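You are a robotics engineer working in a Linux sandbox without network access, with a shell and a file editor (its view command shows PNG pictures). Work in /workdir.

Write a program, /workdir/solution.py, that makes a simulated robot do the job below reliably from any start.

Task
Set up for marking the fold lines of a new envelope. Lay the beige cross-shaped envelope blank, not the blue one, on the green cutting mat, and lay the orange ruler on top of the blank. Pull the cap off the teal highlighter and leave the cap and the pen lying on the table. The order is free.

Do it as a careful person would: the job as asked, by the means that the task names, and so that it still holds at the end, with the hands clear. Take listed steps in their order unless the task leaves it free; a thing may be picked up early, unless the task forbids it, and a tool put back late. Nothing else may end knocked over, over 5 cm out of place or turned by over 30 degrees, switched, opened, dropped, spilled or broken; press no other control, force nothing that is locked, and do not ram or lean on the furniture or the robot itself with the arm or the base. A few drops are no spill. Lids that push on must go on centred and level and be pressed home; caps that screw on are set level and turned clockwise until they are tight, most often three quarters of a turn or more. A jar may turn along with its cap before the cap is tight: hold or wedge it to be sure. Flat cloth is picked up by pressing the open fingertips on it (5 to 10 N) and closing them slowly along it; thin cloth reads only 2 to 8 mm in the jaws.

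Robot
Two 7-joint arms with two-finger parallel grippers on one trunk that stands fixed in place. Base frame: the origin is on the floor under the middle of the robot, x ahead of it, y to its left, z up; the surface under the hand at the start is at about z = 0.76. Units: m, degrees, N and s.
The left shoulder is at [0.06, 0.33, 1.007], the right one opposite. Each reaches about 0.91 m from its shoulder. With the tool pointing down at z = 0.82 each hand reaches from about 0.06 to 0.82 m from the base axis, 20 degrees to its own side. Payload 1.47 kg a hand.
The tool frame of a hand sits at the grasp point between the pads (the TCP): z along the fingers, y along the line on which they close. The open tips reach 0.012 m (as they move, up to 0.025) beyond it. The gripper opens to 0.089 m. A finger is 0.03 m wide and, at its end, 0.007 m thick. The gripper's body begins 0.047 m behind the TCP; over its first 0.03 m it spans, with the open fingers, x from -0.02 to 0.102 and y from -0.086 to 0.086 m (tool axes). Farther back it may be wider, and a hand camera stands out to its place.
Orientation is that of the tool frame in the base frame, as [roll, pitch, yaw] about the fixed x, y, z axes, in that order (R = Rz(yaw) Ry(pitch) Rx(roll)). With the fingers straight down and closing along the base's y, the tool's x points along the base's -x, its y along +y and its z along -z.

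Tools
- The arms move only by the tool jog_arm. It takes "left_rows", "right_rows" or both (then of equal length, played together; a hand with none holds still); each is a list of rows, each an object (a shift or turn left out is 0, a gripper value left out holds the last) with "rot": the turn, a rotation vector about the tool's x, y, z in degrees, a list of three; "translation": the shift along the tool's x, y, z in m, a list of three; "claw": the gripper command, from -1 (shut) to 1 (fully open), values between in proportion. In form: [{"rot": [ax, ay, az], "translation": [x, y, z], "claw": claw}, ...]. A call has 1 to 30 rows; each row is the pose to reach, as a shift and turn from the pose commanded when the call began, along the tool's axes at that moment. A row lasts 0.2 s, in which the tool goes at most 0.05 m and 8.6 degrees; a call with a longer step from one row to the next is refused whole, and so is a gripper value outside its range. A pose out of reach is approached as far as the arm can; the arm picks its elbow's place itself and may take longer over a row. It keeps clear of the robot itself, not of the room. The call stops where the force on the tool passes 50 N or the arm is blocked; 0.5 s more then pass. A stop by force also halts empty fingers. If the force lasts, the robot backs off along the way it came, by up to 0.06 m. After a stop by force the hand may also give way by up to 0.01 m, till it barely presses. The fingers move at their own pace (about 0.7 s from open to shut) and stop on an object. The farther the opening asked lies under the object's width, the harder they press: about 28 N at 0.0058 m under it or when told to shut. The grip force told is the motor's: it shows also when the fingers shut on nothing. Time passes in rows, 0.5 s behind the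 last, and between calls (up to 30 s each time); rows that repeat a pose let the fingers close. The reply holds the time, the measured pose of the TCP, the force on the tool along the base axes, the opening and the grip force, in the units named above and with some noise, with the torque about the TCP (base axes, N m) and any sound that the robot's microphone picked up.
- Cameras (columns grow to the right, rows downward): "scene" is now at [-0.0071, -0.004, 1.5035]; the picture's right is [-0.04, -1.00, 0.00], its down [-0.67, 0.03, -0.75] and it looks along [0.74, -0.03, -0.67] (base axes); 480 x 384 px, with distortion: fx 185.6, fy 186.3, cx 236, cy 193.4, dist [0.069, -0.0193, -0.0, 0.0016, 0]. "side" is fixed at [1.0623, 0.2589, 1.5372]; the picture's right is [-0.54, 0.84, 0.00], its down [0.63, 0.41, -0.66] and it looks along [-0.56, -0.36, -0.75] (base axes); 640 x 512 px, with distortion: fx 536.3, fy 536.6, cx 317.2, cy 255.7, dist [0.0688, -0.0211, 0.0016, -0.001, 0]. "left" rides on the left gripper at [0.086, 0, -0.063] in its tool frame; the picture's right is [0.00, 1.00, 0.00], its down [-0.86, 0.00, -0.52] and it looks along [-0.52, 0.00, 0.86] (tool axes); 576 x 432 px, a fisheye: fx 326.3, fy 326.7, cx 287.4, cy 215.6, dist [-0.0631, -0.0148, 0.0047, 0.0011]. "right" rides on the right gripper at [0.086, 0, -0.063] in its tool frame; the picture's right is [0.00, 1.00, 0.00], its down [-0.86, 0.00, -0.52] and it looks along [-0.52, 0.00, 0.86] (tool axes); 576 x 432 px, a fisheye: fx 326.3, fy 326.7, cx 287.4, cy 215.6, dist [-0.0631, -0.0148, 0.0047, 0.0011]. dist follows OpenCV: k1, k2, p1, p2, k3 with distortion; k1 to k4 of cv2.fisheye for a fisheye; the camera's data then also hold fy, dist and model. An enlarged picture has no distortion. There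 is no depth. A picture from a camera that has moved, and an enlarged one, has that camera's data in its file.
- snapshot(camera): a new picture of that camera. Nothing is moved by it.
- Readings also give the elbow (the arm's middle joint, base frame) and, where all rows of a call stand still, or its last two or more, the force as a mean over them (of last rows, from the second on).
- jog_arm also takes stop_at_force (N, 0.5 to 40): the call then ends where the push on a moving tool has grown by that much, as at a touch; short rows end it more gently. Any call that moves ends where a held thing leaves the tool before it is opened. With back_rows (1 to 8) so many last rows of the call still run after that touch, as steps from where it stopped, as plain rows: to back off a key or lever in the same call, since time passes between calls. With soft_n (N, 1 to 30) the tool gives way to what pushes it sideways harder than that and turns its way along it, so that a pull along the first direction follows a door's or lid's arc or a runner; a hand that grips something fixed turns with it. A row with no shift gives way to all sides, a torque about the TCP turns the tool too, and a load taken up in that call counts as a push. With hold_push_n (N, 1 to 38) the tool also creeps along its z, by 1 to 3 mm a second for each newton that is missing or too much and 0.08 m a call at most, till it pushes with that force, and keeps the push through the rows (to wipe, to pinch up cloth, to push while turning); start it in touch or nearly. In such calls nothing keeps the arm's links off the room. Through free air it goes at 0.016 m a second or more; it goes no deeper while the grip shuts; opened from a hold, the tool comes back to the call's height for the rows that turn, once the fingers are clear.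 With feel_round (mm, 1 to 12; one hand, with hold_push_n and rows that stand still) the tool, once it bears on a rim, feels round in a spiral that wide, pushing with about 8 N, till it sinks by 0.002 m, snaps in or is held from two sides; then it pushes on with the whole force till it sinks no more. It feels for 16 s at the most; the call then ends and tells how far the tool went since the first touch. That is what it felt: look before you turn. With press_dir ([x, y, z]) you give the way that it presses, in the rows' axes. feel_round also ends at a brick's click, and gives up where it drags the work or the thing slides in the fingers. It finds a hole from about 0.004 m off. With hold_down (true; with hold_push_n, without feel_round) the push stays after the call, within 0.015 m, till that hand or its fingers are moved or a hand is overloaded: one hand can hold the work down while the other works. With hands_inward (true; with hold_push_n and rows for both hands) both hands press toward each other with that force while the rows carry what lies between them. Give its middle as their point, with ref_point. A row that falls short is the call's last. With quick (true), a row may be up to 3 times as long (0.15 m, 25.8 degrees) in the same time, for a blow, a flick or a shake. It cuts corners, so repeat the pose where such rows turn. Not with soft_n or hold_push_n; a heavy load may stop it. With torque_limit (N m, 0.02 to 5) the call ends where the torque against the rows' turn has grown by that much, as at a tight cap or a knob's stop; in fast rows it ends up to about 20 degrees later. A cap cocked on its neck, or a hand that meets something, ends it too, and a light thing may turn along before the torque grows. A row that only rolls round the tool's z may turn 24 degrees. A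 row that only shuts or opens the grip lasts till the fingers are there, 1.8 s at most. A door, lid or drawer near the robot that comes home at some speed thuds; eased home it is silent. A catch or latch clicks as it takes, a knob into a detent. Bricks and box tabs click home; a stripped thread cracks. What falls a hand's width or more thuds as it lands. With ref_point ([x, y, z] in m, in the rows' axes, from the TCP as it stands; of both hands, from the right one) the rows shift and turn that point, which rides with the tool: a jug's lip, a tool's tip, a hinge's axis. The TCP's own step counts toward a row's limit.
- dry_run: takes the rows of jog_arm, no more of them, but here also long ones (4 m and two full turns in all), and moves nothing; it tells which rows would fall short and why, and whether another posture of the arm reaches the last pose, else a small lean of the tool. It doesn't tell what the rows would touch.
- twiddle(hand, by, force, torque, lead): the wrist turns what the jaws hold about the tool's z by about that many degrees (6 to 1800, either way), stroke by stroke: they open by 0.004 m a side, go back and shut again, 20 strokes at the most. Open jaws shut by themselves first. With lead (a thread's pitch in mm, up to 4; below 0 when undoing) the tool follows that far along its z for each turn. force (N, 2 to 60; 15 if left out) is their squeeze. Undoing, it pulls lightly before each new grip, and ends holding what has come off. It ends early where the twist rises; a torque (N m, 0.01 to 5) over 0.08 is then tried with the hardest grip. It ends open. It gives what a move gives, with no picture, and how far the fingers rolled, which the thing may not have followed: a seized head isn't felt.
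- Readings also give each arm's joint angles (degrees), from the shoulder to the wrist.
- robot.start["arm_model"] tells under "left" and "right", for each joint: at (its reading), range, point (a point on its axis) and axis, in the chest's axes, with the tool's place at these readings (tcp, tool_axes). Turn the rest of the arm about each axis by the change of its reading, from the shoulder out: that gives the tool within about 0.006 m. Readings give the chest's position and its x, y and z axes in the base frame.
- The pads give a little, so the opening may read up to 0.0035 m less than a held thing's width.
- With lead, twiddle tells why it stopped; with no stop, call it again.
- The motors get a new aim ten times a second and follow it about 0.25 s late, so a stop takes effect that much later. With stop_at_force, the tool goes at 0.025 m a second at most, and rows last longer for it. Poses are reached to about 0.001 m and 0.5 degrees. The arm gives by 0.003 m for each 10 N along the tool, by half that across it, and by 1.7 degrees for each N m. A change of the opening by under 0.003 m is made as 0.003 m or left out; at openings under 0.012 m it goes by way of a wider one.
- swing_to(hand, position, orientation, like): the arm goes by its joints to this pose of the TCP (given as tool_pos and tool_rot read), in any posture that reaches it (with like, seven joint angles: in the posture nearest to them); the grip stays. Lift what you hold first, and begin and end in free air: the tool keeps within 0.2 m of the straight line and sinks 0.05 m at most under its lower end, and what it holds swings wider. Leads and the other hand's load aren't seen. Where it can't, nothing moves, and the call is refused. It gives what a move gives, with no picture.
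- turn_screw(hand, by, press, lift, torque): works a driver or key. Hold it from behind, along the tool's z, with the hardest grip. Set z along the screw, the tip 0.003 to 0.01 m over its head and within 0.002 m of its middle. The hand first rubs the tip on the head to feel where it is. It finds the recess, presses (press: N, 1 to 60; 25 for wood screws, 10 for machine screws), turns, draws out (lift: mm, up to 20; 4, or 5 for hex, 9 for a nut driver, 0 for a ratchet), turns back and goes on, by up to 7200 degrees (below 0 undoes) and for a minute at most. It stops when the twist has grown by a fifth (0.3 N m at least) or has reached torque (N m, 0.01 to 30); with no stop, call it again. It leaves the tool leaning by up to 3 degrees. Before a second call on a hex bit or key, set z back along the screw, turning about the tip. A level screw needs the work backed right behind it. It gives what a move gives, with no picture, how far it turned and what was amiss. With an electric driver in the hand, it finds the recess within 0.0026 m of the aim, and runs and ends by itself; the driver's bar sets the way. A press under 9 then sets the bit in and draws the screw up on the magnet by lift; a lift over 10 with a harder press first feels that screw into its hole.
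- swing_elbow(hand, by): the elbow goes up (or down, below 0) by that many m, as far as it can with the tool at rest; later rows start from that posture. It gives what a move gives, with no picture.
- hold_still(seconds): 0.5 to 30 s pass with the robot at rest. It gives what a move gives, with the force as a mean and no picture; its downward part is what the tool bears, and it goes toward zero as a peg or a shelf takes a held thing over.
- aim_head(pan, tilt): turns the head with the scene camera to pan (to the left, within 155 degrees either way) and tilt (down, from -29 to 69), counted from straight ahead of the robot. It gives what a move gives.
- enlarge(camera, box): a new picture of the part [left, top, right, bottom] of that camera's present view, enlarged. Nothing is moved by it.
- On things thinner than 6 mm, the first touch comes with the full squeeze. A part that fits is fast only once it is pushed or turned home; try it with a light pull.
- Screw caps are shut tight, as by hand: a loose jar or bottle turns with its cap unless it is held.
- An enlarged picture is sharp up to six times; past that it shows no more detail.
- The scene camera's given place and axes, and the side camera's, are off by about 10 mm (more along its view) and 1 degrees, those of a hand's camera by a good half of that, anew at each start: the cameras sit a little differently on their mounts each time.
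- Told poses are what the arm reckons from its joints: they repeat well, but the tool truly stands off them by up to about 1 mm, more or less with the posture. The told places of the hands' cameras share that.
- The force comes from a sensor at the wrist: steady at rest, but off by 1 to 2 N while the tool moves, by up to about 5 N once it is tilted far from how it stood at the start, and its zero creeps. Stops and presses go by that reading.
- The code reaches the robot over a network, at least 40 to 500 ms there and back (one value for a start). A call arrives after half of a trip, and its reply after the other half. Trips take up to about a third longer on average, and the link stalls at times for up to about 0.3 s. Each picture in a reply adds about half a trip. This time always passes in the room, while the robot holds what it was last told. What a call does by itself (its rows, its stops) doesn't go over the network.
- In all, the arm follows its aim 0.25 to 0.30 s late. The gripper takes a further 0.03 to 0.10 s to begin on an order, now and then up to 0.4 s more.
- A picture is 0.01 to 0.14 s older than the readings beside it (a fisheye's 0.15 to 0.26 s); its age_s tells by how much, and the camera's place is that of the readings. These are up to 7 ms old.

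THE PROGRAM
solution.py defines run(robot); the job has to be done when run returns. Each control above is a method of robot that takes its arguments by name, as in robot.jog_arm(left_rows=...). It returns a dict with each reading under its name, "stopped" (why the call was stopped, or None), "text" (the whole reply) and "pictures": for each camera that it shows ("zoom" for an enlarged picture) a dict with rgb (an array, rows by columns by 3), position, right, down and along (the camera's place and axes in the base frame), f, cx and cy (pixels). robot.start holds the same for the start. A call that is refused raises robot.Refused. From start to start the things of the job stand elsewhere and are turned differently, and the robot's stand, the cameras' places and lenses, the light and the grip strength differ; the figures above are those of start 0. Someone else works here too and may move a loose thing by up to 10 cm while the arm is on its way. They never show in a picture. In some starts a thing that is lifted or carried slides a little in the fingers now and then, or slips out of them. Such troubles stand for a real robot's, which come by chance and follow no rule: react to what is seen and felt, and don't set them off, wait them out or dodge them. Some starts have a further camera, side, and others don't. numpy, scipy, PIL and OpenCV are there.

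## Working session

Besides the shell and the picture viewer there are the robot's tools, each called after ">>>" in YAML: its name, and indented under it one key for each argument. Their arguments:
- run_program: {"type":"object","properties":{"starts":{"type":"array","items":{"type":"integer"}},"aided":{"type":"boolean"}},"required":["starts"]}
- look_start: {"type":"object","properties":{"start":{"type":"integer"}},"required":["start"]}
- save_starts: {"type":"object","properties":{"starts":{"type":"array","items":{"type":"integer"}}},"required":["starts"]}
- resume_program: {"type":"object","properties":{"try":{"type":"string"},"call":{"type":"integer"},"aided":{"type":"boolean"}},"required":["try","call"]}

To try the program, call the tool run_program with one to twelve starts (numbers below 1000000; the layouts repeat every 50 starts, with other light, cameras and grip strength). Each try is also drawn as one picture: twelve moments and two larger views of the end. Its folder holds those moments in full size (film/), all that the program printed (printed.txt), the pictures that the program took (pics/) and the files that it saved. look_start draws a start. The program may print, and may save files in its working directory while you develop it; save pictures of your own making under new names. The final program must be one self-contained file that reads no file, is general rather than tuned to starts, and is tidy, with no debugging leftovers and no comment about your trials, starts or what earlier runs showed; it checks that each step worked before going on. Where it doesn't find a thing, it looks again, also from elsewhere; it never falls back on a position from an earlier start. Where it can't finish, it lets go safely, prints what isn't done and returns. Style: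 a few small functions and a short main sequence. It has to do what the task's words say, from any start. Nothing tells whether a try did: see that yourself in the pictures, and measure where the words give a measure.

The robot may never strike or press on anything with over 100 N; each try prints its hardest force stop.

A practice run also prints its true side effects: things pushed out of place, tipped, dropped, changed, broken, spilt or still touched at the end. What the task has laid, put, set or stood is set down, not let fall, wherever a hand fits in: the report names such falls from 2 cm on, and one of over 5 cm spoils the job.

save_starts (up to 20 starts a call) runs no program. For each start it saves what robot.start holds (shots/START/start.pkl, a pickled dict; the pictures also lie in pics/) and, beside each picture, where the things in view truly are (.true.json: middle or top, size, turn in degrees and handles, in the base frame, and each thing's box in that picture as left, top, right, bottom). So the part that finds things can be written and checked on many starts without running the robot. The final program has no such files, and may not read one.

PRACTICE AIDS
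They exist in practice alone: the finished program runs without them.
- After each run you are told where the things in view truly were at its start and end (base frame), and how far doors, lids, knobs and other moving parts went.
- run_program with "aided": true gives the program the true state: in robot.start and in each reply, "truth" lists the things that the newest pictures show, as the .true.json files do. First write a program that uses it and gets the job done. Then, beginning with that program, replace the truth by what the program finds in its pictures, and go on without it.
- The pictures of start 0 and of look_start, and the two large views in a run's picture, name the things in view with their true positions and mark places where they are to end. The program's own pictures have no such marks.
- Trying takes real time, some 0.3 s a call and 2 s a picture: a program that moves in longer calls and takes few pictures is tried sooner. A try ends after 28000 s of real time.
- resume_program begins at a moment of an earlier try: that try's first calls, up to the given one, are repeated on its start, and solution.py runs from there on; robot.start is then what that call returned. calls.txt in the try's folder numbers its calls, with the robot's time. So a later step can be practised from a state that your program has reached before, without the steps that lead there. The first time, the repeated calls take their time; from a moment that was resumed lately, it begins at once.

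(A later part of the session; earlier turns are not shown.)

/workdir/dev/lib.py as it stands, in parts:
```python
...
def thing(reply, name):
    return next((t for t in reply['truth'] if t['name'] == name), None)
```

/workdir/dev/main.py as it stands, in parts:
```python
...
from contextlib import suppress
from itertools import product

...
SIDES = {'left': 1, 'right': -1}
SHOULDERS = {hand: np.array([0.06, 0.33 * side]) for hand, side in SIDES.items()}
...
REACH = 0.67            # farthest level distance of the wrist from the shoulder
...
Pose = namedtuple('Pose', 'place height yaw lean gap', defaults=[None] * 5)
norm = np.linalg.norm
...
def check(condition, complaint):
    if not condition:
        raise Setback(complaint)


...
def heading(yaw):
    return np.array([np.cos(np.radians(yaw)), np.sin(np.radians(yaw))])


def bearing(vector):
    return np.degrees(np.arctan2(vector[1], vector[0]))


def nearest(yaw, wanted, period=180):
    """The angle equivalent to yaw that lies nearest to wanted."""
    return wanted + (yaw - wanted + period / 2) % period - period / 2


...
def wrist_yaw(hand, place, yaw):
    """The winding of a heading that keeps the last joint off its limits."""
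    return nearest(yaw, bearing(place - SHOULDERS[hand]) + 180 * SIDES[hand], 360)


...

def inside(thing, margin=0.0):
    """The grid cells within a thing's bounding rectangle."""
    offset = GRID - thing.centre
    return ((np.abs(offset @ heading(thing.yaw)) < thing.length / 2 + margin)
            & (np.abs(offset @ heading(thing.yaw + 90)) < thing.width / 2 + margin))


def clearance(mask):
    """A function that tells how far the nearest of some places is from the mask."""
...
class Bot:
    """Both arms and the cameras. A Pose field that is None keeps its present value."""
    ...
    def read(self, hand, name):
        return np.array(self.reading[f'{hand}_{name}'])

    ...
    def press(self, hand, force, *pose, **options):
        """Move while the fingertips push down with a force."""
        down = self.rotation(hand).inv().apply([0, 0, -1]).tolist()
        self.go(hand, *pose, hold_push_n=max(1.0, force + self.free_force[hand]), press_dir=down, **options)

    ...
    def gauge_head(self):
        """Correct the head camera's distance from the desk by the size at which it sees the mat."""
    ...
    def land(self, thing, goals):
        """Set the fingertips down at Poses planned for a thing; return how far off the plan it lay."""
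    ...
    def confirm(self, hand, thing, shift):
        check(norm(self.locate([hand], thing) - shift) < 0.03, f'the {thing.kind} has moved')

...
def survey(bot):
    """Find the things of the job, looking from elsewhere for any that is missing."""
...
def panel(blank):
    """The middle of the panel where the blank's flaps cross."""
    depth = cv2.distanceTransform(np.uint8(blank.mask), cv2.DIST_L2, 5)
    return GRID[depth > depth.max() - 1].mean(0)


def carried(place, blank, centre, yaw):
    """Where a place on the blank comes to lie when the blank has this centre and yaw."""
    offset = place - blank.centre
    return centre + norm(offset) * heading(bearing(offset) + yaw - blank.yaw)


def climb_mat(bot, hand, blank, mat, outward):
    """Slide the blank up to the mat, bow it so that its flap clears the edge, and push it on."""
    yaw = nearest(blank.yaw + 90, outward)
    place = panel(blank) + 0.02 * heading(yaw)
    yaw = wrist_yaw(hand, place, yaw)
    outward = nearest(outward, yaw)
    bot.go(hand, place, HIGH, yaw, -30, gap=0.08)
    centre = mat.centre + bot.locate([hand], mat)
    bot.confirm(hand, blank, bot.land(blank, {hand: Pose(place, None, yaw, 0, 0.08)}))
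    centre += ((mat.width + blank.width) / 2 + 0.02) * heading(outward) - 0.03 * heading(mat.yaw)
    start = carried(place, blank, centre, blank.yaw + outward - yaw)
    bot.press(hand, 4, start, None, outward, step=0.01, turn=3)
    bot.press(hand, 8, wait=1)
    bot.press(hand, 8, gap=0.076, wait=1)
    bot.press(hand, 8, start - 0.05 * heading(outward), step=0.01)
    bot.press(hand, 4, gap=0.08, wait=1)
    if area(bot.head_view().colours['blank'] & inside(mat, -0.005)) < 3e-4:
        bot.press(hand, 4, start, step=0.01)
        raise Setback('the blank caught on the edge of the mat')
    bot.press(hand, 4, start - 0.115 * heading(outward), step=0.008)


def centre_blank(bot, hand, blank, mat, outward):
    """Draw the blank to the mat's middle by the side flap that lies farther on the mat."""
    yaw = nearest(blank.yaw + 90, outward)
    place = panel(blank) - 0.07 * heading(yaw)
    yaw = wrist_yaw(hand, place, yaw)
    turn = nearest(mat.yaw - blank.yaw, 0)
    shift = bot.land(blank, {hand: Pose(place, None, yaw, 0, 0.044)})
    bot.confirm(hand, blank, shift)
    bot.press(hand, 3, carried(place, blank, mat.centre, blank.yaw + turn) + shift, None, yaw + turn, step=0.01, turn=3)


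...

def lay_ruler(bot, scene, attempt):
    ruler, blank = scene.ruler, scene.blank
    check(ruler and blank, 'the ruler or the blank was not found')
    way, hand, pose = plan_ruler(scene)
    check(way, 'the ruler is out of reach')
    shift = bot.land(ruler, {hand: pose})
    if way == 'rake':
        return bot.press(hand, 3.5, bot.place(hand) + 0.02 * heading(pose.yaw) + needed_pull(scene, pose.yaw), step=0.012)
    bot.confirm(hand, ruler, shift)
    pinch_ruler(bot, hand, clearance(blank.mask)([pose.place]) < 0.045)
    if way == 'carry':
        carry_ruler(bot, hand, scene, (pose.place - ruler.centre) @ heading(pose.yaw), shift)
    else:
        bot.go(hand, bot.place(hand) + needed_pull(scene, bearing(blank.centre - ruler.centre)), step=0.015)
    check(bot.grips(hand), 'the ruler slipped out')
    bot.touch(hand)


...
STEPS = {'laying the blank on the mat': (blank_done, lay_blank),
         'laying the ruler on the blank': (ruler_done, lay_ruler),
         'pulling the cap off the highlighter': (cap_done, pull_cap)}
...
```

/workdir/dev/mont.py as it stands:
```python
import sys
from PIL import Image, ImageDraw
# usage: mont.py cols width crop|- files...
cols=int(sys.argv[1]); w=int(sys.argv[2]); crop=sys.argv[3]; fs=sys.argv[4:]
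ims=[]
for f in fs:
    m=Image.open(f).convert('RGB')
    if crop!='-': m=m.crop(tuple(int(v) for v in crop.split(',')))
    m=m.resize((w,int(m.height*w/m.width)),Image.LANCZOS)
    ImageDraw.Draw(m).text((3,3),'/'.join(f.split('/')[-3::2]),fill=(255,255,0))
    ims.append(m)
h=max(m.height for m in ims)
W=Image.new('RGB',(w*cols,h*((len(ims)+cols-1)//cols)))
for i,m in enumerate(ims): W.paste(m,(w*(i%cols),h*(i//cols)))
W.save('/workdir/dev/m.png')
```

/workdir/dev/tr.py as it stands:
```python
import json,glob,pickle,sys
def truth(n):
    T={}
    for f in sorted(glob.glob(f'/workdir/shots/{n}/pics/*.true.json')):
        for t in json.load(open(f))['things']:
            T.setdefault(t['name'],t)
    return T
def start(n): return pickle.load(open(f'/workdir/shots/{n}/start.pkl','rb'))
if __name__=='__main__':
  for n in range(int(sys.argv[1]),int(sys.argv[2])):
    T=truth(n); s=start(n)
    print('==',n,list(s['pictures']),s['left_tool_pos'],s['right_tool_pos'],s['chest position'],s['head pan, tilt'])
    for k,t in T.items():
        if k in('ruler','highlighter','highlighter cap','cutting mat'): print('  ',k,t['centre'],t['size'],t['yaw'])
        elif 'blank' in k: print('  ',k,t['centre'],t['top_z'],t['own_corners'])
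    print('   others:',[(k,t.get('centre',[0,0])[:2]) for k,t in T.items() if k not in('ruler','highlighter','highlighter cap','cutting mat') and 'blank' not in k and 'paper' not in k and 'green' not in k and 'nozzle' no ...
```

View /workdir/dev/m.png

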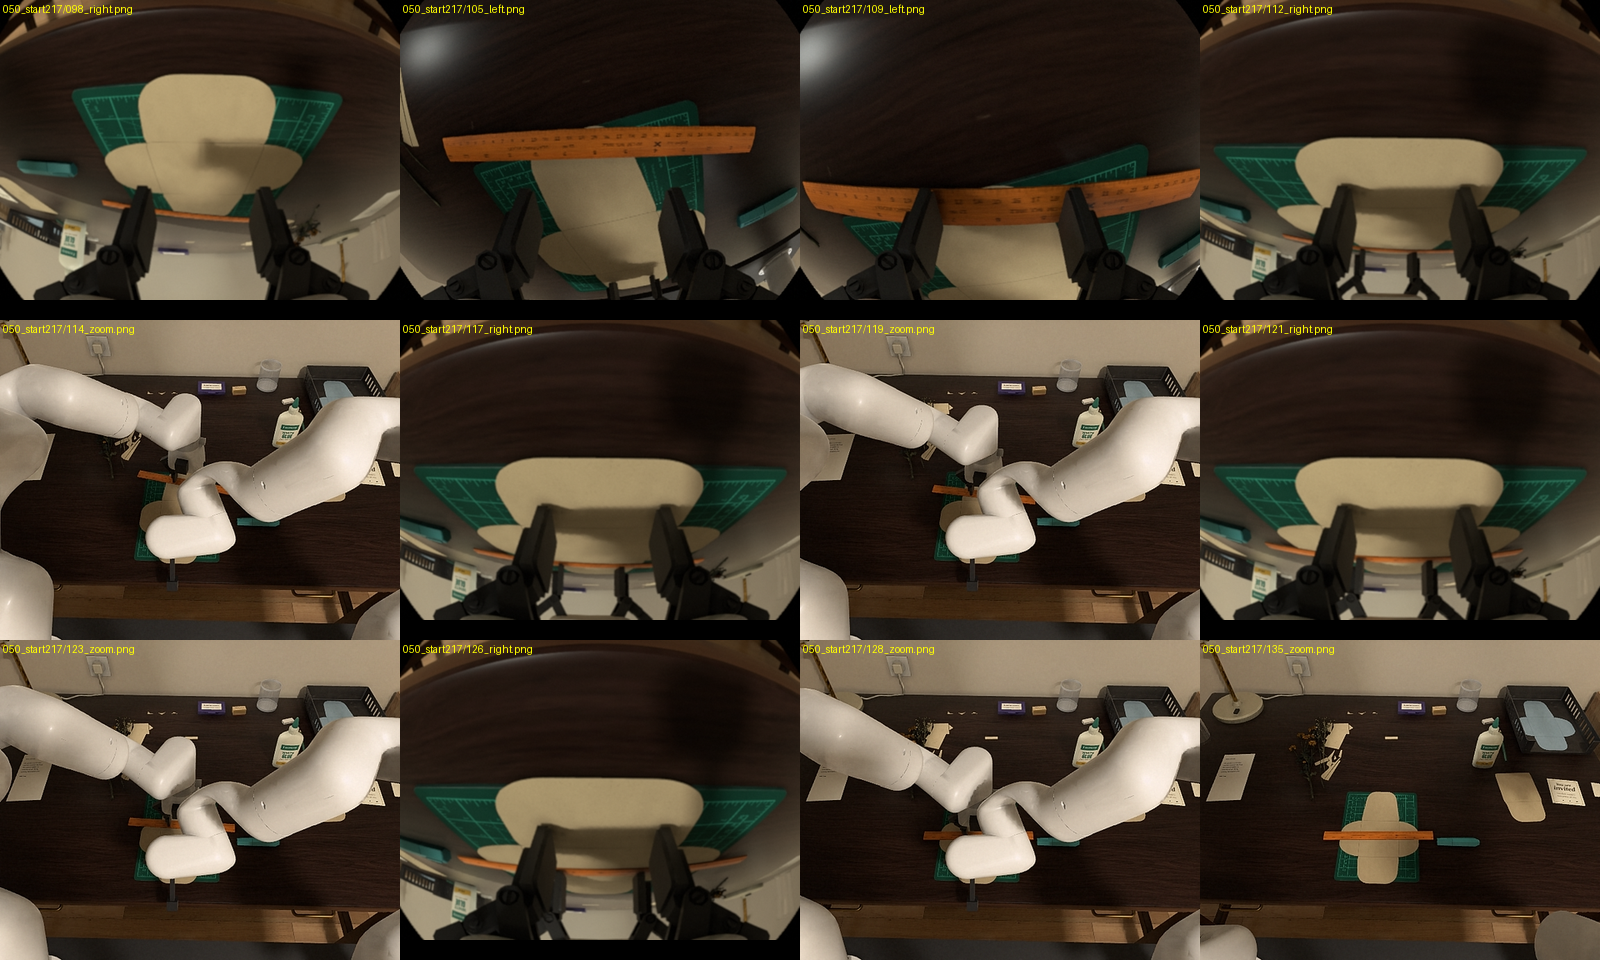

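```bash
cd /workdir && python - <<'E'
p='dev/main.py'; s=open(p).read()
def rep(a,b):
    global s
    assert s.count(a)==1,(a,s.count(a)); s=s.replace(a,b)
rep('''def carried(place, blank, centre, yaw):
    """Where a place on the blank comes to lie when the blank has this centre and yaw."""
    offset = place - blank.centre
    return centre + norm(offset) * heading(bearing(offset) + yaw - blank.yaw)


''','')
rep('''def inside(thing, margin=0.0):''','''def carried(place, thing, centre, turn):
    """Where a place on a thing comes to lie when the thing is moved to a centre and turned."""
    offset = place - thing.centre
    return centre + norm(offset) * heading(bearing(offset) + turn)


def inside(thing, margin=0.0):''')
rep("carried(place, blank, centre, blank.yaw + outward - yaw)","carried(place, blank, centre, outward - yaw)")
rep("carried(place, blank, mat.centre, blank.yaw + turn)","carried(place, blank, mat.centre, turn)")
rep('''def lay_ruler(bot, scene, attempt):
    ruler, blank = scene.ruler, scene.blank
    check(ruler and blank, 'the ruler or the blank was not found')
''','''def plan_slide(ruler, blank):
    """The hands and Poses to hold a side flap that is clear of the ruler, and to press on the ruler."""
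    options = []
    for holder, hand in permutations(SIDES):
        outward = nearest(blank.yaw + 90, 90 * SIDES[holder])
        flap = panel(blank) + 0.085 * heading(outward)
        place = ruler.centre + 0.03 * heading(nearest(ruler.yaw, bearing(SHOULDERS[hand] - ruler.centre)))
        turn = nearest(outward - nearest(ruler.yaw + 90, bearing(flap - ruler.centre)), 0, 360)
        cost = (max(norm(place - SHOULDERS[hand]) - REACH, 0) + max(0.06 - clearance(ruler.mask)([flap]), 0)
                + 1e-4 * abs(turn))
        options.append((cost, holder, Pose(flap, None, wrist_yaw(holder, flap, outward + 180), 20, 0.044),
                        hand, Pose(place, None, wrist_yaw(hand, place, outward) - turn, 0, 0.06), turn))
    return min(options, key=lambda option: option[0])[1:]


def slide_ruler(bot, ruler, blank):
    """Turn and slide a ruler that lies askew on the blank; pinching it there would crease the paper."""
    holder, hold, hand, pose, turn = plan_slide(ruler, blank)
    bot.land(blank, {holder: hold})
    bot.press(holder, 6, wait=1, hold_down=True)
    shift = bot.land(ruler, {hand: pose})
    bot.confirm(hand, ruler, shift)
    bot.press(hand, 2, wait=1)
    in_line = blank.centre + (ruler.centre - blank.centre) @ heading(blank.yaw) * heading(blank.yaw)
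    for centre in (in_line, blank.centre):
        bot.press(hand, 2, carried(pose.place, ruler, centre, turn) + shift, None, pose.yaw + turn, step=0.008, turn=3)


def lay_ruler(bot, scene, attempt):
    ruler, blank = scene.ruler, scene.blank
    check(ruler and blank, 'the ruler or the blank was not found')
    if clearance(inside(blank))([ruler.centre]) < 0.02:
        return slide_ruler(bot, ruler, blank)
''')
rep("from itertools import product","from itertools import permutations, product")
open(p,'w').write(s)
E
cat > dev/x2.py <<'E'

def show(bot, tag):
    s = survey(bot)
    d = lambda t: None if not t else (np.round((t.centre - s.mat.centre)*1000).astype(int).tolist(), round(t.yaw))
    print(tag, 'blank', d(s.blank), 'ruler', d(s.ruler), 'pen', d(s.pen and s.pen[0]))
    return s

def misplace(bot, scene, x, y, th):
    ruler, blank = scene.ruler, scene.blank
    goal = ruler._replace(centre=blank.centre + [x, y], yaw=th)
    goal = goal._replace(mask=inside(goal))
    holder, hold, hand, pose, turn = plan_slide(goal, blank)
    back = -turn - nearest(ruler.yaw - blank.yaw, 0)
    place = carried(pose.place, goal, ruler.centre, -back)
    bot.land(blank, {holder: hold})
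    bot.press(holder, 6, wait=1, hold_down=True)
    shift = bot.land(ruler, {hand: pose._replace(place=place, yaw=pose.yaw - back)})
    bot.press(hand, 2, wait=1)
    bot.press(hand, 2, place + [x, 0] + shift, step=0.008, may_stop=True)
    bot.press(hand, 2, pose.place + shift, None, pose.yaw, step=0.008, turn=3, may_stop=True)

def finish(bot, names):
    for k in range(6):
        scene = show(bot, '   ')
        name = next((n for n in names if not STEPS[n][0](scene)), None)
        if not name: return scene
        try:
            if 'ruler' in name:
                p = plan_slide(scene.ruler, scene.blank); print('    slide?', clearance(inside(scene.blank))([scene.ruler.centre]) < 0.02, p[2], round(p[4]), 'reach %.3f' % norm(p[3].place - SHOULDERS[p[2]]))
            else: print('    blank step')
            STEPS[name][1](bot, scene, k)
        except Setback as e:
            print('    setback', e)
    return scene

def run(robot):
    bot = Bot(robot)
    if RESUMED: bot.turns = {h: (180.0 * s, 0.0) for h, s in SIDES.items()}
    bot.gauge_head()
    names = list(STEPS)[:2]
    scene = finish(bot, names)
    for test in TESTS:
        print('TEST', test)
        try: misplace(bot, scene, *test)
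        except Setback as e: print('misplace', e)
        scene = finish(bot, names)
E
(cat dev/main.py dev/x2.py; echo "RESUMED=True; TESTS=[(.06,0,-85),(.09,-.02,45),(.15,0,10),(.07,-.05,-40)]") > solution.py
```

```text
(no output)
```

>>> resume_program:
  try: "048_start217"
  call: 66

```text
start 217: the program ran to its end; ended at 403 s after 161 calls; force stops 0; side effects: none; picture: runs/051_start217/film.png
truly, at the start (base frame, m): envelope blank middle [0.454, 0.317, 0.761], its own corners [[0.325, 0.388, 0.76], [0.307, 0.304, 0.76], [0.592, 0.25, 0.765], [0.607, 0.322, 0.765]], 100% lying open; green mat top [0.45, 0.051, 0.762], turned 0.0 degrees; ruler middle [0.664, -0.016, 0.761], turned -105.0 degrees; highlighter middle [0.42, -0.18, 0.768], turned -89.0 degrees; highlighter cap middle [0.419, -0.133, 0.769], turned 91.0 degrees; cutting mat middle [0.45, 0.05, 0.761], turned 0.0 degrees; glue nozzle middle [0.733, -0.29, 0.935], turned to 0.0 degrees (shut 0.0, open 180.0); glue bottle middle [0.733, -0.29, 0.842], turned -90.0 degrees; finished envelope middle [0.617, -0.391, 0.761], its own corners [[0.505, -0.356, 0.76], [0.511, -0.442, 0.76], [0.594, -0.43, 0.761], [0.589, -0.356, 0.761]], 52% lying open; right table drawer middle [0.437, -0.32, 0.664], slid to 0.0 (shut 0.0, open 0.31); long thin paper wedge middle [0.697, 0.219, 0.76], its own corners [[0.653, 0.242, 0.76], [0.649, 0.229, 0.76], [0.744, 0.201, 0.76], [0.743, 0.205, 0.76]], 100% lying open; long wide paper wedge middle [0.71, 0.226, 0.76], its own corners [[0.666, 0.258, 0.761], [0.653, 0.244, 0.76], [0.76, 0.201, 0.761], [0.666, 0.258, 0.761]], 100% lying open; paper scrap middle [0.731, 0.222, 0.76], its own corners [[0.725, 0.226, 0.76], [0.725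, 0.226, 0.76], [0.733, 0.217, 0.76], [0.733, 0.228, 0.76]], 100% lying open; paper scrap middle [0.729, 0.242, 0.76], its own corners [[0.722, 0.246, 0.76], [0.714, 0.237, 0.76], [0.74, 0.243, 0.76], [0.74, 0.243, 0.76]], 100% lying open; paper strip middle [0.731, 0.234, 0.76], its own corners [[0.703, 0.234, 0.76], [0.703, 0.234, 0.76], [0.754, 0.234, 0.76], [0.738, 0.241, 0.76]], 100% lying open; paper strip middle [0.736, 0.266, 0.76], its own corners [[0.716, 0.283, 0.76], [0.743, 0.242, 0.76], [0.758, 0.251, 0.76], [0.727, 0.289, 0.76]], 100% lying open
truly, at the end (base frame, m): envelope blank middle [0.451, 0.044, 0.763], its own corners [[0.31, 0.088, 0.763], [0.309, 0.002, 0.763], [0.6, 0.006, 0.763], [0.6, 0.08, 0.763]], 100% lying open; green mat top [0.45, 0.05, 0.762], turned 0.0 degrees; ruler middle [0.454, 0.038, 0.764], turned 171.0 degrees; highlighter middle [0.42, -0.18, 0.768], turned -89.0 degrees; left table drawer middle [0.437, 0.42, 0.664], slid to 0.0 (shut 0.0, open 0.31); invitation card middle [0.62, -0.54, 0.76], its own corners [[0.573, -0.486, 0.76], [0.563, -0.583, 0.76], [0.666, -0.594, 0.76], [0.677, -0.497, 0.76]], 100% lying open; finished envelope middle [0.617, -0.391, 0.761], its own corners [[0.505, -0.356, 0.76], [0.511, -0.442, 0.76], [0.594, -0.43, 0.761], [0.589, -0.356, 0.761]], 52% lying open; right table drawer middle [0.437, -0.32, 0.664], slid to 0.0 (shut 0.0, open 0.31); letter middle [0.66, 0.55, 0.76], its own corners [[0.551, 0.593, 0.76], [0.56, 0.488, 0.76], [0.769, 0.507, 0.76], [0.76, 0.611, 0.76]], 100% lying open; blank paper label middle [0.63, -0.65, 0.76], its own corners [[0.597, -0.662, 0.76], [0.656, -0.673, 0.76], [0.662, -0.638, 0.76], [0.603, -0.628, 0.76]], 100% lying open; glue nozzle middle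 [0.733, -0.29, 0.935], turned to 0.0 degrees (shut 0.0, open 180.0); highlighter cap middle [0.419, -0.133, 0.769], turned 91.0 degrees
truly, parts that move: glue nozzle turns from 0 (shut) to 180 (open) degrees: 0 at the start, 0 to 0 on the way, 0 at the end; right table drawer slides from 0 (shut) to 310 (open) mm: 0 at the start, 0 to 0 on the way, 0 at the end; left table drawer slides from 0 (shut) to 310 (open) mm: 0 at the start, 0 to 0 on the way, 0 at the end
    blank ([-12, -2], 0) ruler ([137, -23], 72) pen ([-32, -222], 90)
    slide? True right -72 reach 0.612
    blank ([-2, -3], 0) ruler ([-10, -6], 23) pen ([-32, -222], 90)
TEST (0.06, 0, -85)
misplace the fingers did not land by the ruler
    blank ([0, -4], 0) ruler ([-10, -7], 23) pen ([-32, -222], 90)
TEST (0.09, -0.02, 45)
    blank ([0, -4], -2) ruler ([91, -24], 41) pen ([-32, -224], 88)
    slide? True right -43 reach 0.569
    blank ([1, -5], -2) ruler ([2, -7], 10) pen ([-33, -222], 89)
TEST (0.15, 0, 10)
    blank ([0, -5], -1) ruler ([149, -9], 10) pen ([-33, -222], 90)
    slide? True right -11 reach 0.628
    blank ([3, -6], -1) ruler ([0, -2], -1) pen ([-34, -223], 89)
TEST (0.07, -0.05, -40)
    blank ([3, -6], -3) ruler ([75, -47], -33) pen ([-32, -223], 89)
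    slide? True left 29 reach 0.538
    blank ([5, -6], 0) ruler ([5, -12], -10) pen ([-32, -223], 89)
```

View /workdir/runs/051_start217/film.png

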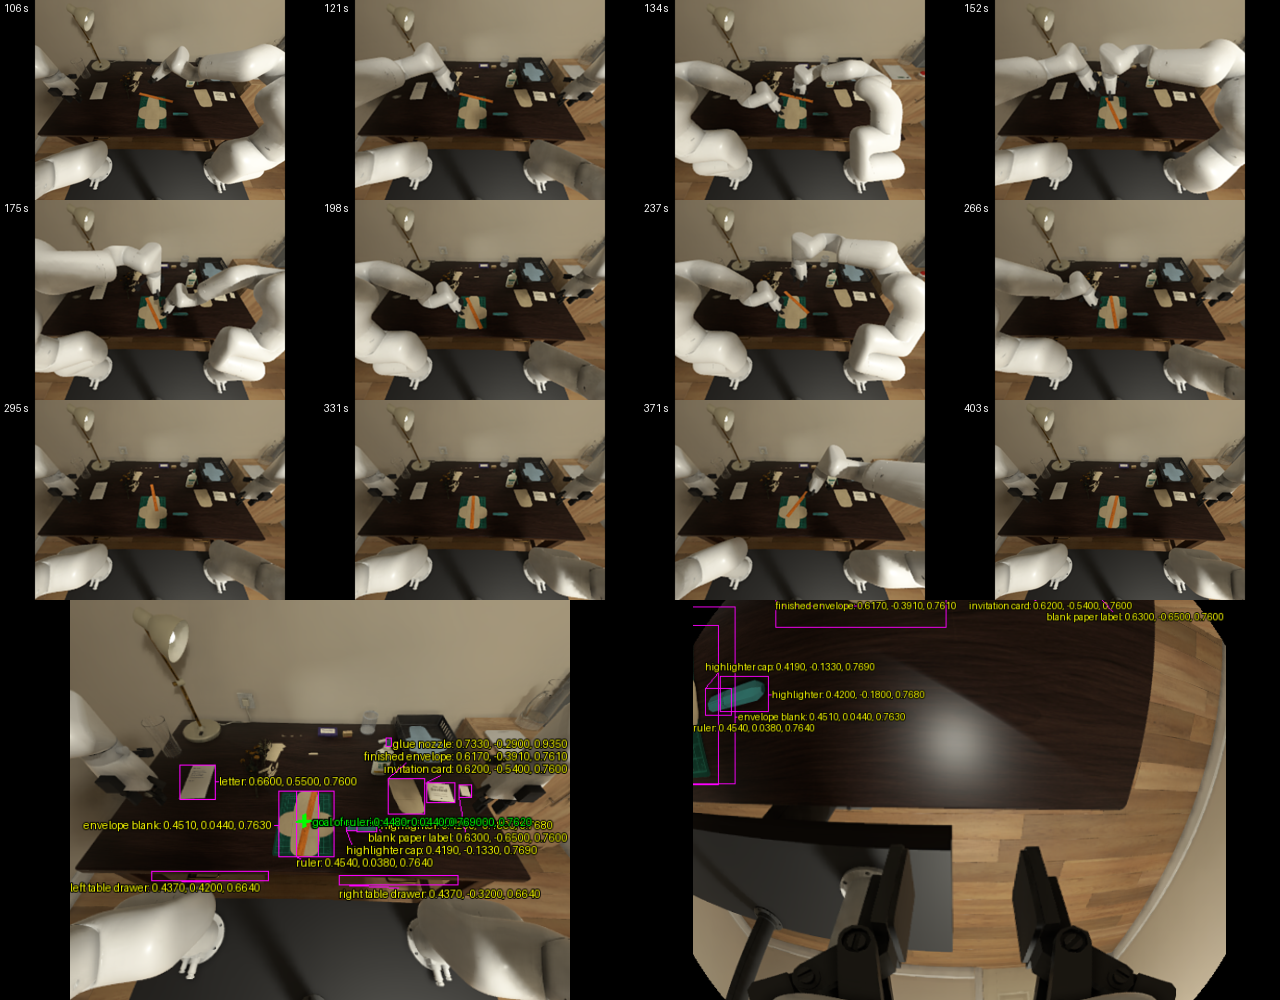

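```bash
cd /workdir; ls runs/051_start217/pics/*.png | sed -n 12,30p | xargs -n1 basename | tr '\n' ' '; python - <<'E'
import sys; sys.path.insert(0,'/workdir/dev')
from tr import *
from collections import Counter
c=Counter()
for n in range(40):
    T=truth(n); m=T.get('green mat')
    c[tuple(round(v,2) for v in m['top'][:2])]+=1
print(c)
E
```

```text
161_zoom.png 164_left.png 171_right.png 174_right.png 183_zoom.png 187_left.png 193_right.png 204_zoom.png 208_left.png 215_right.png 218_right.png 227_zoom.png 230_right.png 236_left.png 247_zoom.png 251_right.png 257_left.png 260_left.png 269_zoom.png Counter({(0.45, 0.05): 13, (0.45, 0.1): 8, (0.45, 0.0): 7, (0.5, 0.0): 3, (0.4, 0.0): 3, (0.5, 0.05): 2, (0.4, 0.05): 2, (0.5, 0.1): 1, (0.4, 0.1): 1})
```

```bash
cd /workdir && ls runs/051_start217/film; ls runs/051_start217/pics/*.png | head -12 | xargs -n1 basename | tr '\n' ' '; python dev/mont.py 2 600 - $(ls runs/051_start217/film/* | sed -n 5p) $(ls runs/051_start217/pics/*left.png | sed -n 2,3p) $(ls runs/051_start217/pics/*right.png | sed -n 4p); sed -n 90,112p runs/051_start217/calls.txt
```

```text
00_106s.png
01_121s.png
02_134s.png
03_152s.png
04_175s.png
05_198s.png
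06_237s.png
07_266s.png
08_295s.png
09_331s.png
10_371s.png
11_403s.png
090_zoom.png 093_zoom.png 097_left.png 104_right.png 108_right.png 120_zoom.png 124_right.png 131_left.png 139_zoom.png 142_left.png 149_right.png 161_zoom.png 90 152.2 s jog_arm
91 155.9 s jog_arm
92 157.7 s swing_to
93 158.9 s aim_head
94 159.2 s enlarge
95 163.8 s jog_arm
96 165.3 s jog_arm
97 165.5 s snapshot
98 168.1 s jog_arm
99 169.9 s jog_arm
100 171.1 s jog_arm
101 175.4 s jog_arm
102 177.0 s jog_arm
103 177.3 s snapshot
104 178.8 s jog_arm
105 180.0 s jog_arm
106 180.9 s jog_arm
107 183.3 s jog_arm
108 187.5 s jog_arm
109 188.7 s aim_head
110 188.9 s enlarge
111 192.7 s jog_arm
112 194.4 s jog_arm
```

View /workdir/dev/m.png

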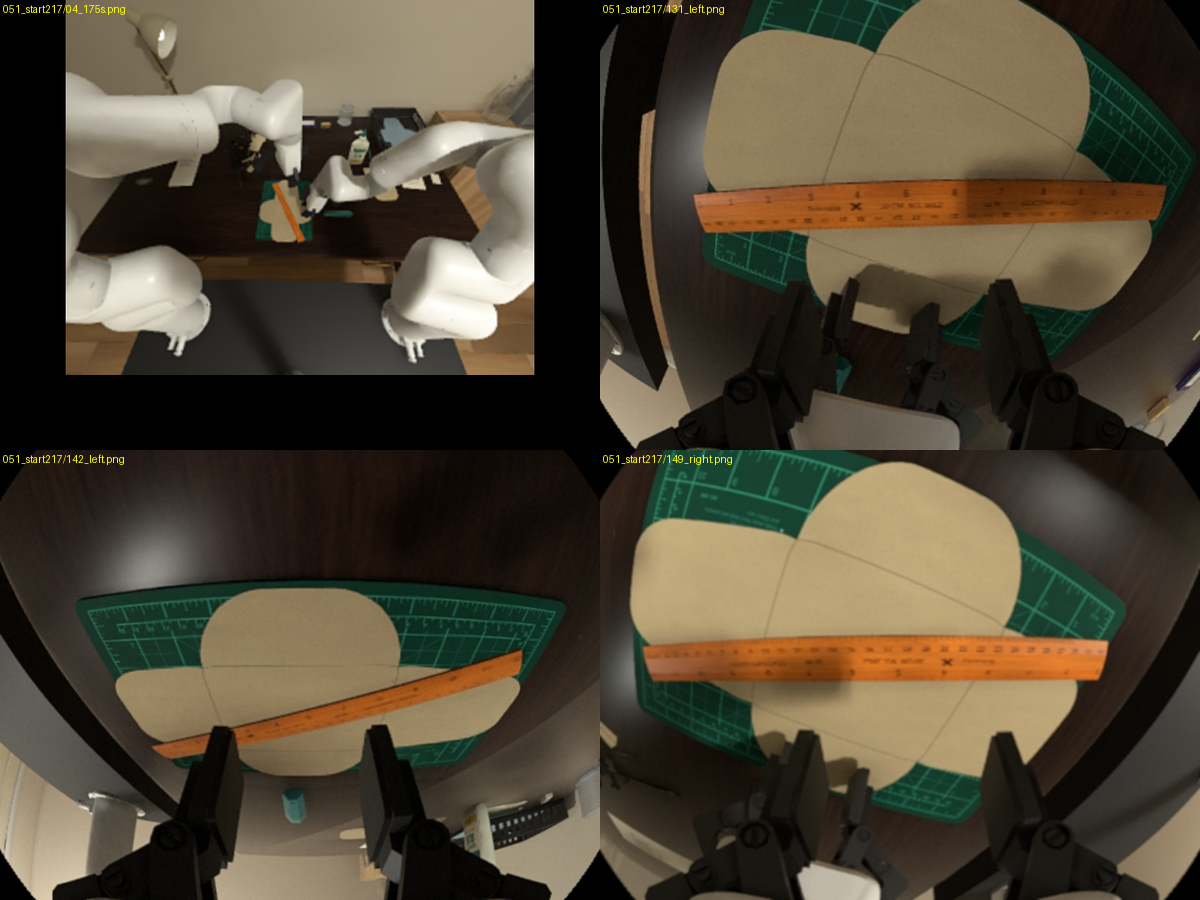

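```bash
cd /workdir && python - <<'E'
p='dev/main.py'; s=open(p).read()
def rep(a,b):
    global s
    assert s.count(a)==1,(a,s.count(a)); s=s.replace(a,b)
rep("flap = panel(blank) + 0.085 * heading(outward)","flap = panel(blank) + 0.09 * heading(outward)")
rep("outward + 180), 20, 0.044)","outward + 180), 25, 0.044)")
rep("outward) - turn, 0, 0.06), turn","outward) - turn, 0, 0.08), turn")
rep("max(0.06 - clearance(ruler.mask)([flap]), 0)","max(0.075 - clearance(ruler.mask)([flap]), 0)")
open(p,'w').write(s)
import sys; sys.path.insert(0,'/workdir/dev')
from tr import *
for n in range(40):
    m=truth(n)['green mat']['top']
    if m[0]>.48 or m[0]<.42: print(n,m, glob.glob(f'runs/04*_start{200+n}'))
E
grep -n -B2 aim_head runs/048_start227/calls.txt | cut -d: -f2- | tr '\n' ';'
(cat dev/main.py dev/x2.py; echo "RESUMED=True; TESTS=[(.06,0,-85),(.15,-.02,70),(.14,0,-65),(.17,0,-10),(.1,-.06,-50)]") > solution.py
```

```text
0 [0.5, 0.0, 0.762] []
4 [0.5, 0.05, 0.763] ['runs/042_start204']
6 [0.5, 0.051, 0.762] ['runs/042_start206']
8 [0.4, 0.001, 0.762] ['runs/042_start208', 'runs/047_start208']
9 [0.5, 0.1, 0.762] ['runs/042_start209']
10 [0.4, 0.001, 0.762] ['runs/042_start210']
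11 [0.4, 0.001, 0.762] ['runs/047_start211', 'runs/043_start211']
15 [0.4, 0.101, 0.762] ['runs/043_start215']
18 [0.4, 0.051, 0.762] ['runs/047_start218', 'runs/043_start218']
26 [0.4, 0.051, 0.762] ['runs/044_start226']
27 [0.5, 0.001, 0.762] ['runs/044_start227', 'runs/048_start227']
29 [0.5, 0.0, 0.762] ['runs/044_start229']
2-2 7.1 s jog_arm;3-3 8.9 s swing_to;4 10.5 s aim_head;5-5 10.9 s enlarge;6-6 12.4 s jog_arm;7 13.8 s aim_head;--;15-15 27.3 s jog_arm;16-16 31.5 s jog_arm;17 33.0 s aim_head;--;30-30 55.8 s jog_arm;31-31 57.2 s jog_arm;32 58.6 s aim_head;--;37-37 69.6 s jog_arm;38-38 71.7 s swing_to;39 73.1 s aim_head;--;49-49 92.5 s jog_arm;50-50 96.8 s jog_arm;51 98.3 s aim_head;--;77-77 150.9 s jog_arm;78-78 155.4 s swing_to;79 156.8 s aim_head;--;93-93 186.6 s jog_arm;94-94 191.0 s jog_arm;95 192.4 s aim_head;
```

>>> resume_program:
  try: "048_start227"
  call: 78

```text
start 227: the program crashed; ended at 296 s after 69 calls; force stops 0; side effects: none; picture: runs/052_start227/film.png
truly, at the start (base frame, m): envelope blank middle [0.504, 0.267, 0.761], its own corners [[0.375, 0.338, 0.76], [0.357, 0.254, 0.76], [0.642, 0.2, 0.765], [0.657, 0.272, 0.765]], 100% lying open; green mat top [0.5, 0.001, 0.762], turned 0.0 degrees; ruler middle [0.765, -0.005, 0.761], turned -47.0 degrees; highlighter middle [0.47, -0.23, 0.768], turned -89.0 degrees; highlighter cap middle [0.469, -0.183, 0.769], turned 91.0 degrees; cutting mat middle [0.5, 0.0, 0.761], turned 0.0 degrees; long thin paper wedge middle [0.747, 0.169, 0.76], its own corners [[0.703, 0.192, 0.76], [0.699, 0.179, 0.76], [0.794, 0.151, 0.76], [0.793, 0.155, 0.76]], 100% lying open; long wide paper wedge middle [0.76, 0.176, 0.76], its own corners [[0.716, 0.208, 0.761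], [0.703, 0.194, 0.76], [0.81, 0.151, 0.761], [0.716, 0.208, 0.761]], 100% lying open; glue nozzle middle [0.783, -0.34, 0.935], turned to 0.0 degrees (shut 0.0, open 180.0); left table drawer middle [0.487, 0.37, 0.664], slid to 0.0 (shut 0.0, open 0.31); paper scrap middle [0.779, 0.192, 0.76], its own corners [[0.772, 0.196, 0.76], [0.764, 0.187, 0.76], [0.79, 0.193, 0.76], [0.79, 0.193, 0.76]], 100% lying open; paper strip middle [0.781, 0.184, 0.76], its own corners [[0.753, 0.184, 0.76], [0.753, 0.184, 0.76], [0.804, 0.184, 0.76], [0.788, 0.191, 0.76]], 100% lying open; paper strip middle [0.786, 0.216, 0.76], its own corners [[0.766, 0.233, 0.76], [0.793, 0.192, 0.76], [0.808, 0.201, 0.76], [0.777, 0.239, 0.76]], 100% lying open; right table drawer middle [0.487, -0.37, 0.664], slid to 0.0 (shut 0.0, open 0.31); paper scrap middle [0.808, 0.172, 0.76], its own corners [[0.797, 0.174, 0.76], [0.803, 0.166, 0.76], [0.803, 0.166, 0.76], [0.816, 0.174, 0.76]], 100% lying open
truly, at the end (base frame, m): envelope blank middle [0.423, 0.088, 0.767], its own corners [[0.387, 0.231, 0.76], [0.313, 0.186, 0.76], [0.471, -0.056, 0.772], [0.533, -0.016, 0.773]], 100% lying open; green mat top [0.5, 0.0, 0.762], turned 0.0 degrees; ruler middle [0.561, -0.042, 0.764], turned 21.0 degrees; highlighter middle [0.47, -0.23, 0.768], turned -89.0 degrees; right table drawer middle [0.487, -0.37, 0.664], slid to 0.0 (shut 0.0, open 0.31); left table drawer middle [0.487, 0.37, 0.664], slid to 0.0 (shut 0.0, open 0.31); finished envelope middle [0.667, -0.441, 0.761], its own corners [[0.555, -0.406, 0.76], [0.561, -0.492, 0.76], [0.644, -0.48, 0.761], [0.639, -0.406, 0.761]], 52% lying open; highlighter cap middle [0.469, -0.183, 0.769], turned 91.0 degrees; invitation card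 middle [0.67, -0.59, 0.76], its own corners [[0.623, -0.536, 0.76], [0.613, -0.633, 0.76], [0.716, -0.644, 0.76], [0.727, -0.547, 0.76]], 100% lying open; letter middle [0.71, 0.5, 0.76], its own corners [[0.601, 0.543, 0.76], [0.61, 0.438, 0.76], [0.819, 0.457, 0.76], [0.81, 0.561, 0.76]], 100% lying open
truly, parts that move: glue nozzle turns from 0 (shut) to 180 (open) degrees: 0 at the start, 0 to 0 on the way, 0 at the end; left table drawer slides from 0 (shut) to 310 (open) mm: 0 at the start, 0 to 0 on the way, 0 at the end; right table drawer slides from 0 (shut) to 310 (open) mm: 0 at the start, 0 to 0 on the way, 0 at the end
    blank ([1, -3], 2) ruler ([3, -7], 2) pen ([-26, -229], -89)
TEST (0.06, 0, -85)
misplace the blank has moved
    blank ([1, -2], 2) ruler ([3, -5], 2) pen ([-27, -228], -89)
TEST (0.15, -0.02, 70)
    blank ([0, -5], 3) ruler ([151, -28], 70) pen ([-27, -229], -89)
    slide? True right -67 reach 0.642
Traceback (most recent call last):
  File "solution.py", line 714, in run
    scene = finish(bot, names)
  File "solution.py", line 692, in finish
    scene = show(bot, '   ')
  File "solution.py", line 673, in show
    print(tag, 'blank', d(s.blank), 'ruler', d(s.ruler), 'pen', d(s.pen and s.pen[0]))
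                        ~^^^^^^^^^
  File "solution.py", line 672, in <lambda>
    d = lambda t: None if not t else (np.round((t.centre - s.mat.centre)*1000).astype(int).tolist(), round(t.yaw))
                                                           ^^^^^^^^^^^^
AttributeError: 'NoneType' object has no attribute 'centre'
```

```bash
cd /workdir && grep -B1 aim_head runs/042_start209/calls.txt | tr '\n' ';'
```

```text
3 8.1 s swing_to;4 9.4 s aim_head;--;18 28.4 s jog_arm;19 29.5 s aim_head;--;25 39.8 s swing_to;26 40.9 s aim_head;--;37 59.9 s jog_arm;38 61.1 s aim_head;--;62 97.5 s jog_arm;63 98.6 s aim_head;--;78 126.0 s jog_arm;79 127.1 s aim_head;
```

```bash
cd /workdir; ls runs/052_start227/pics/*.png | xargs -n1 basename | tr '\n' ' '; python dev/mont.py 4 400 - $(ls runs/052_start227/pics/*.png | head -16)
```

```text
105_zoom.png 108_zoom.png 112_right.png 118_zoom.png 121_left.png 128_right.png 143_zoom.png 146_left.png 153_right.png 156_right.png 168_zoom.png 170_zoom.png 172_zoom.png 174_zoom.png 177_left.png 180_right.png 
```

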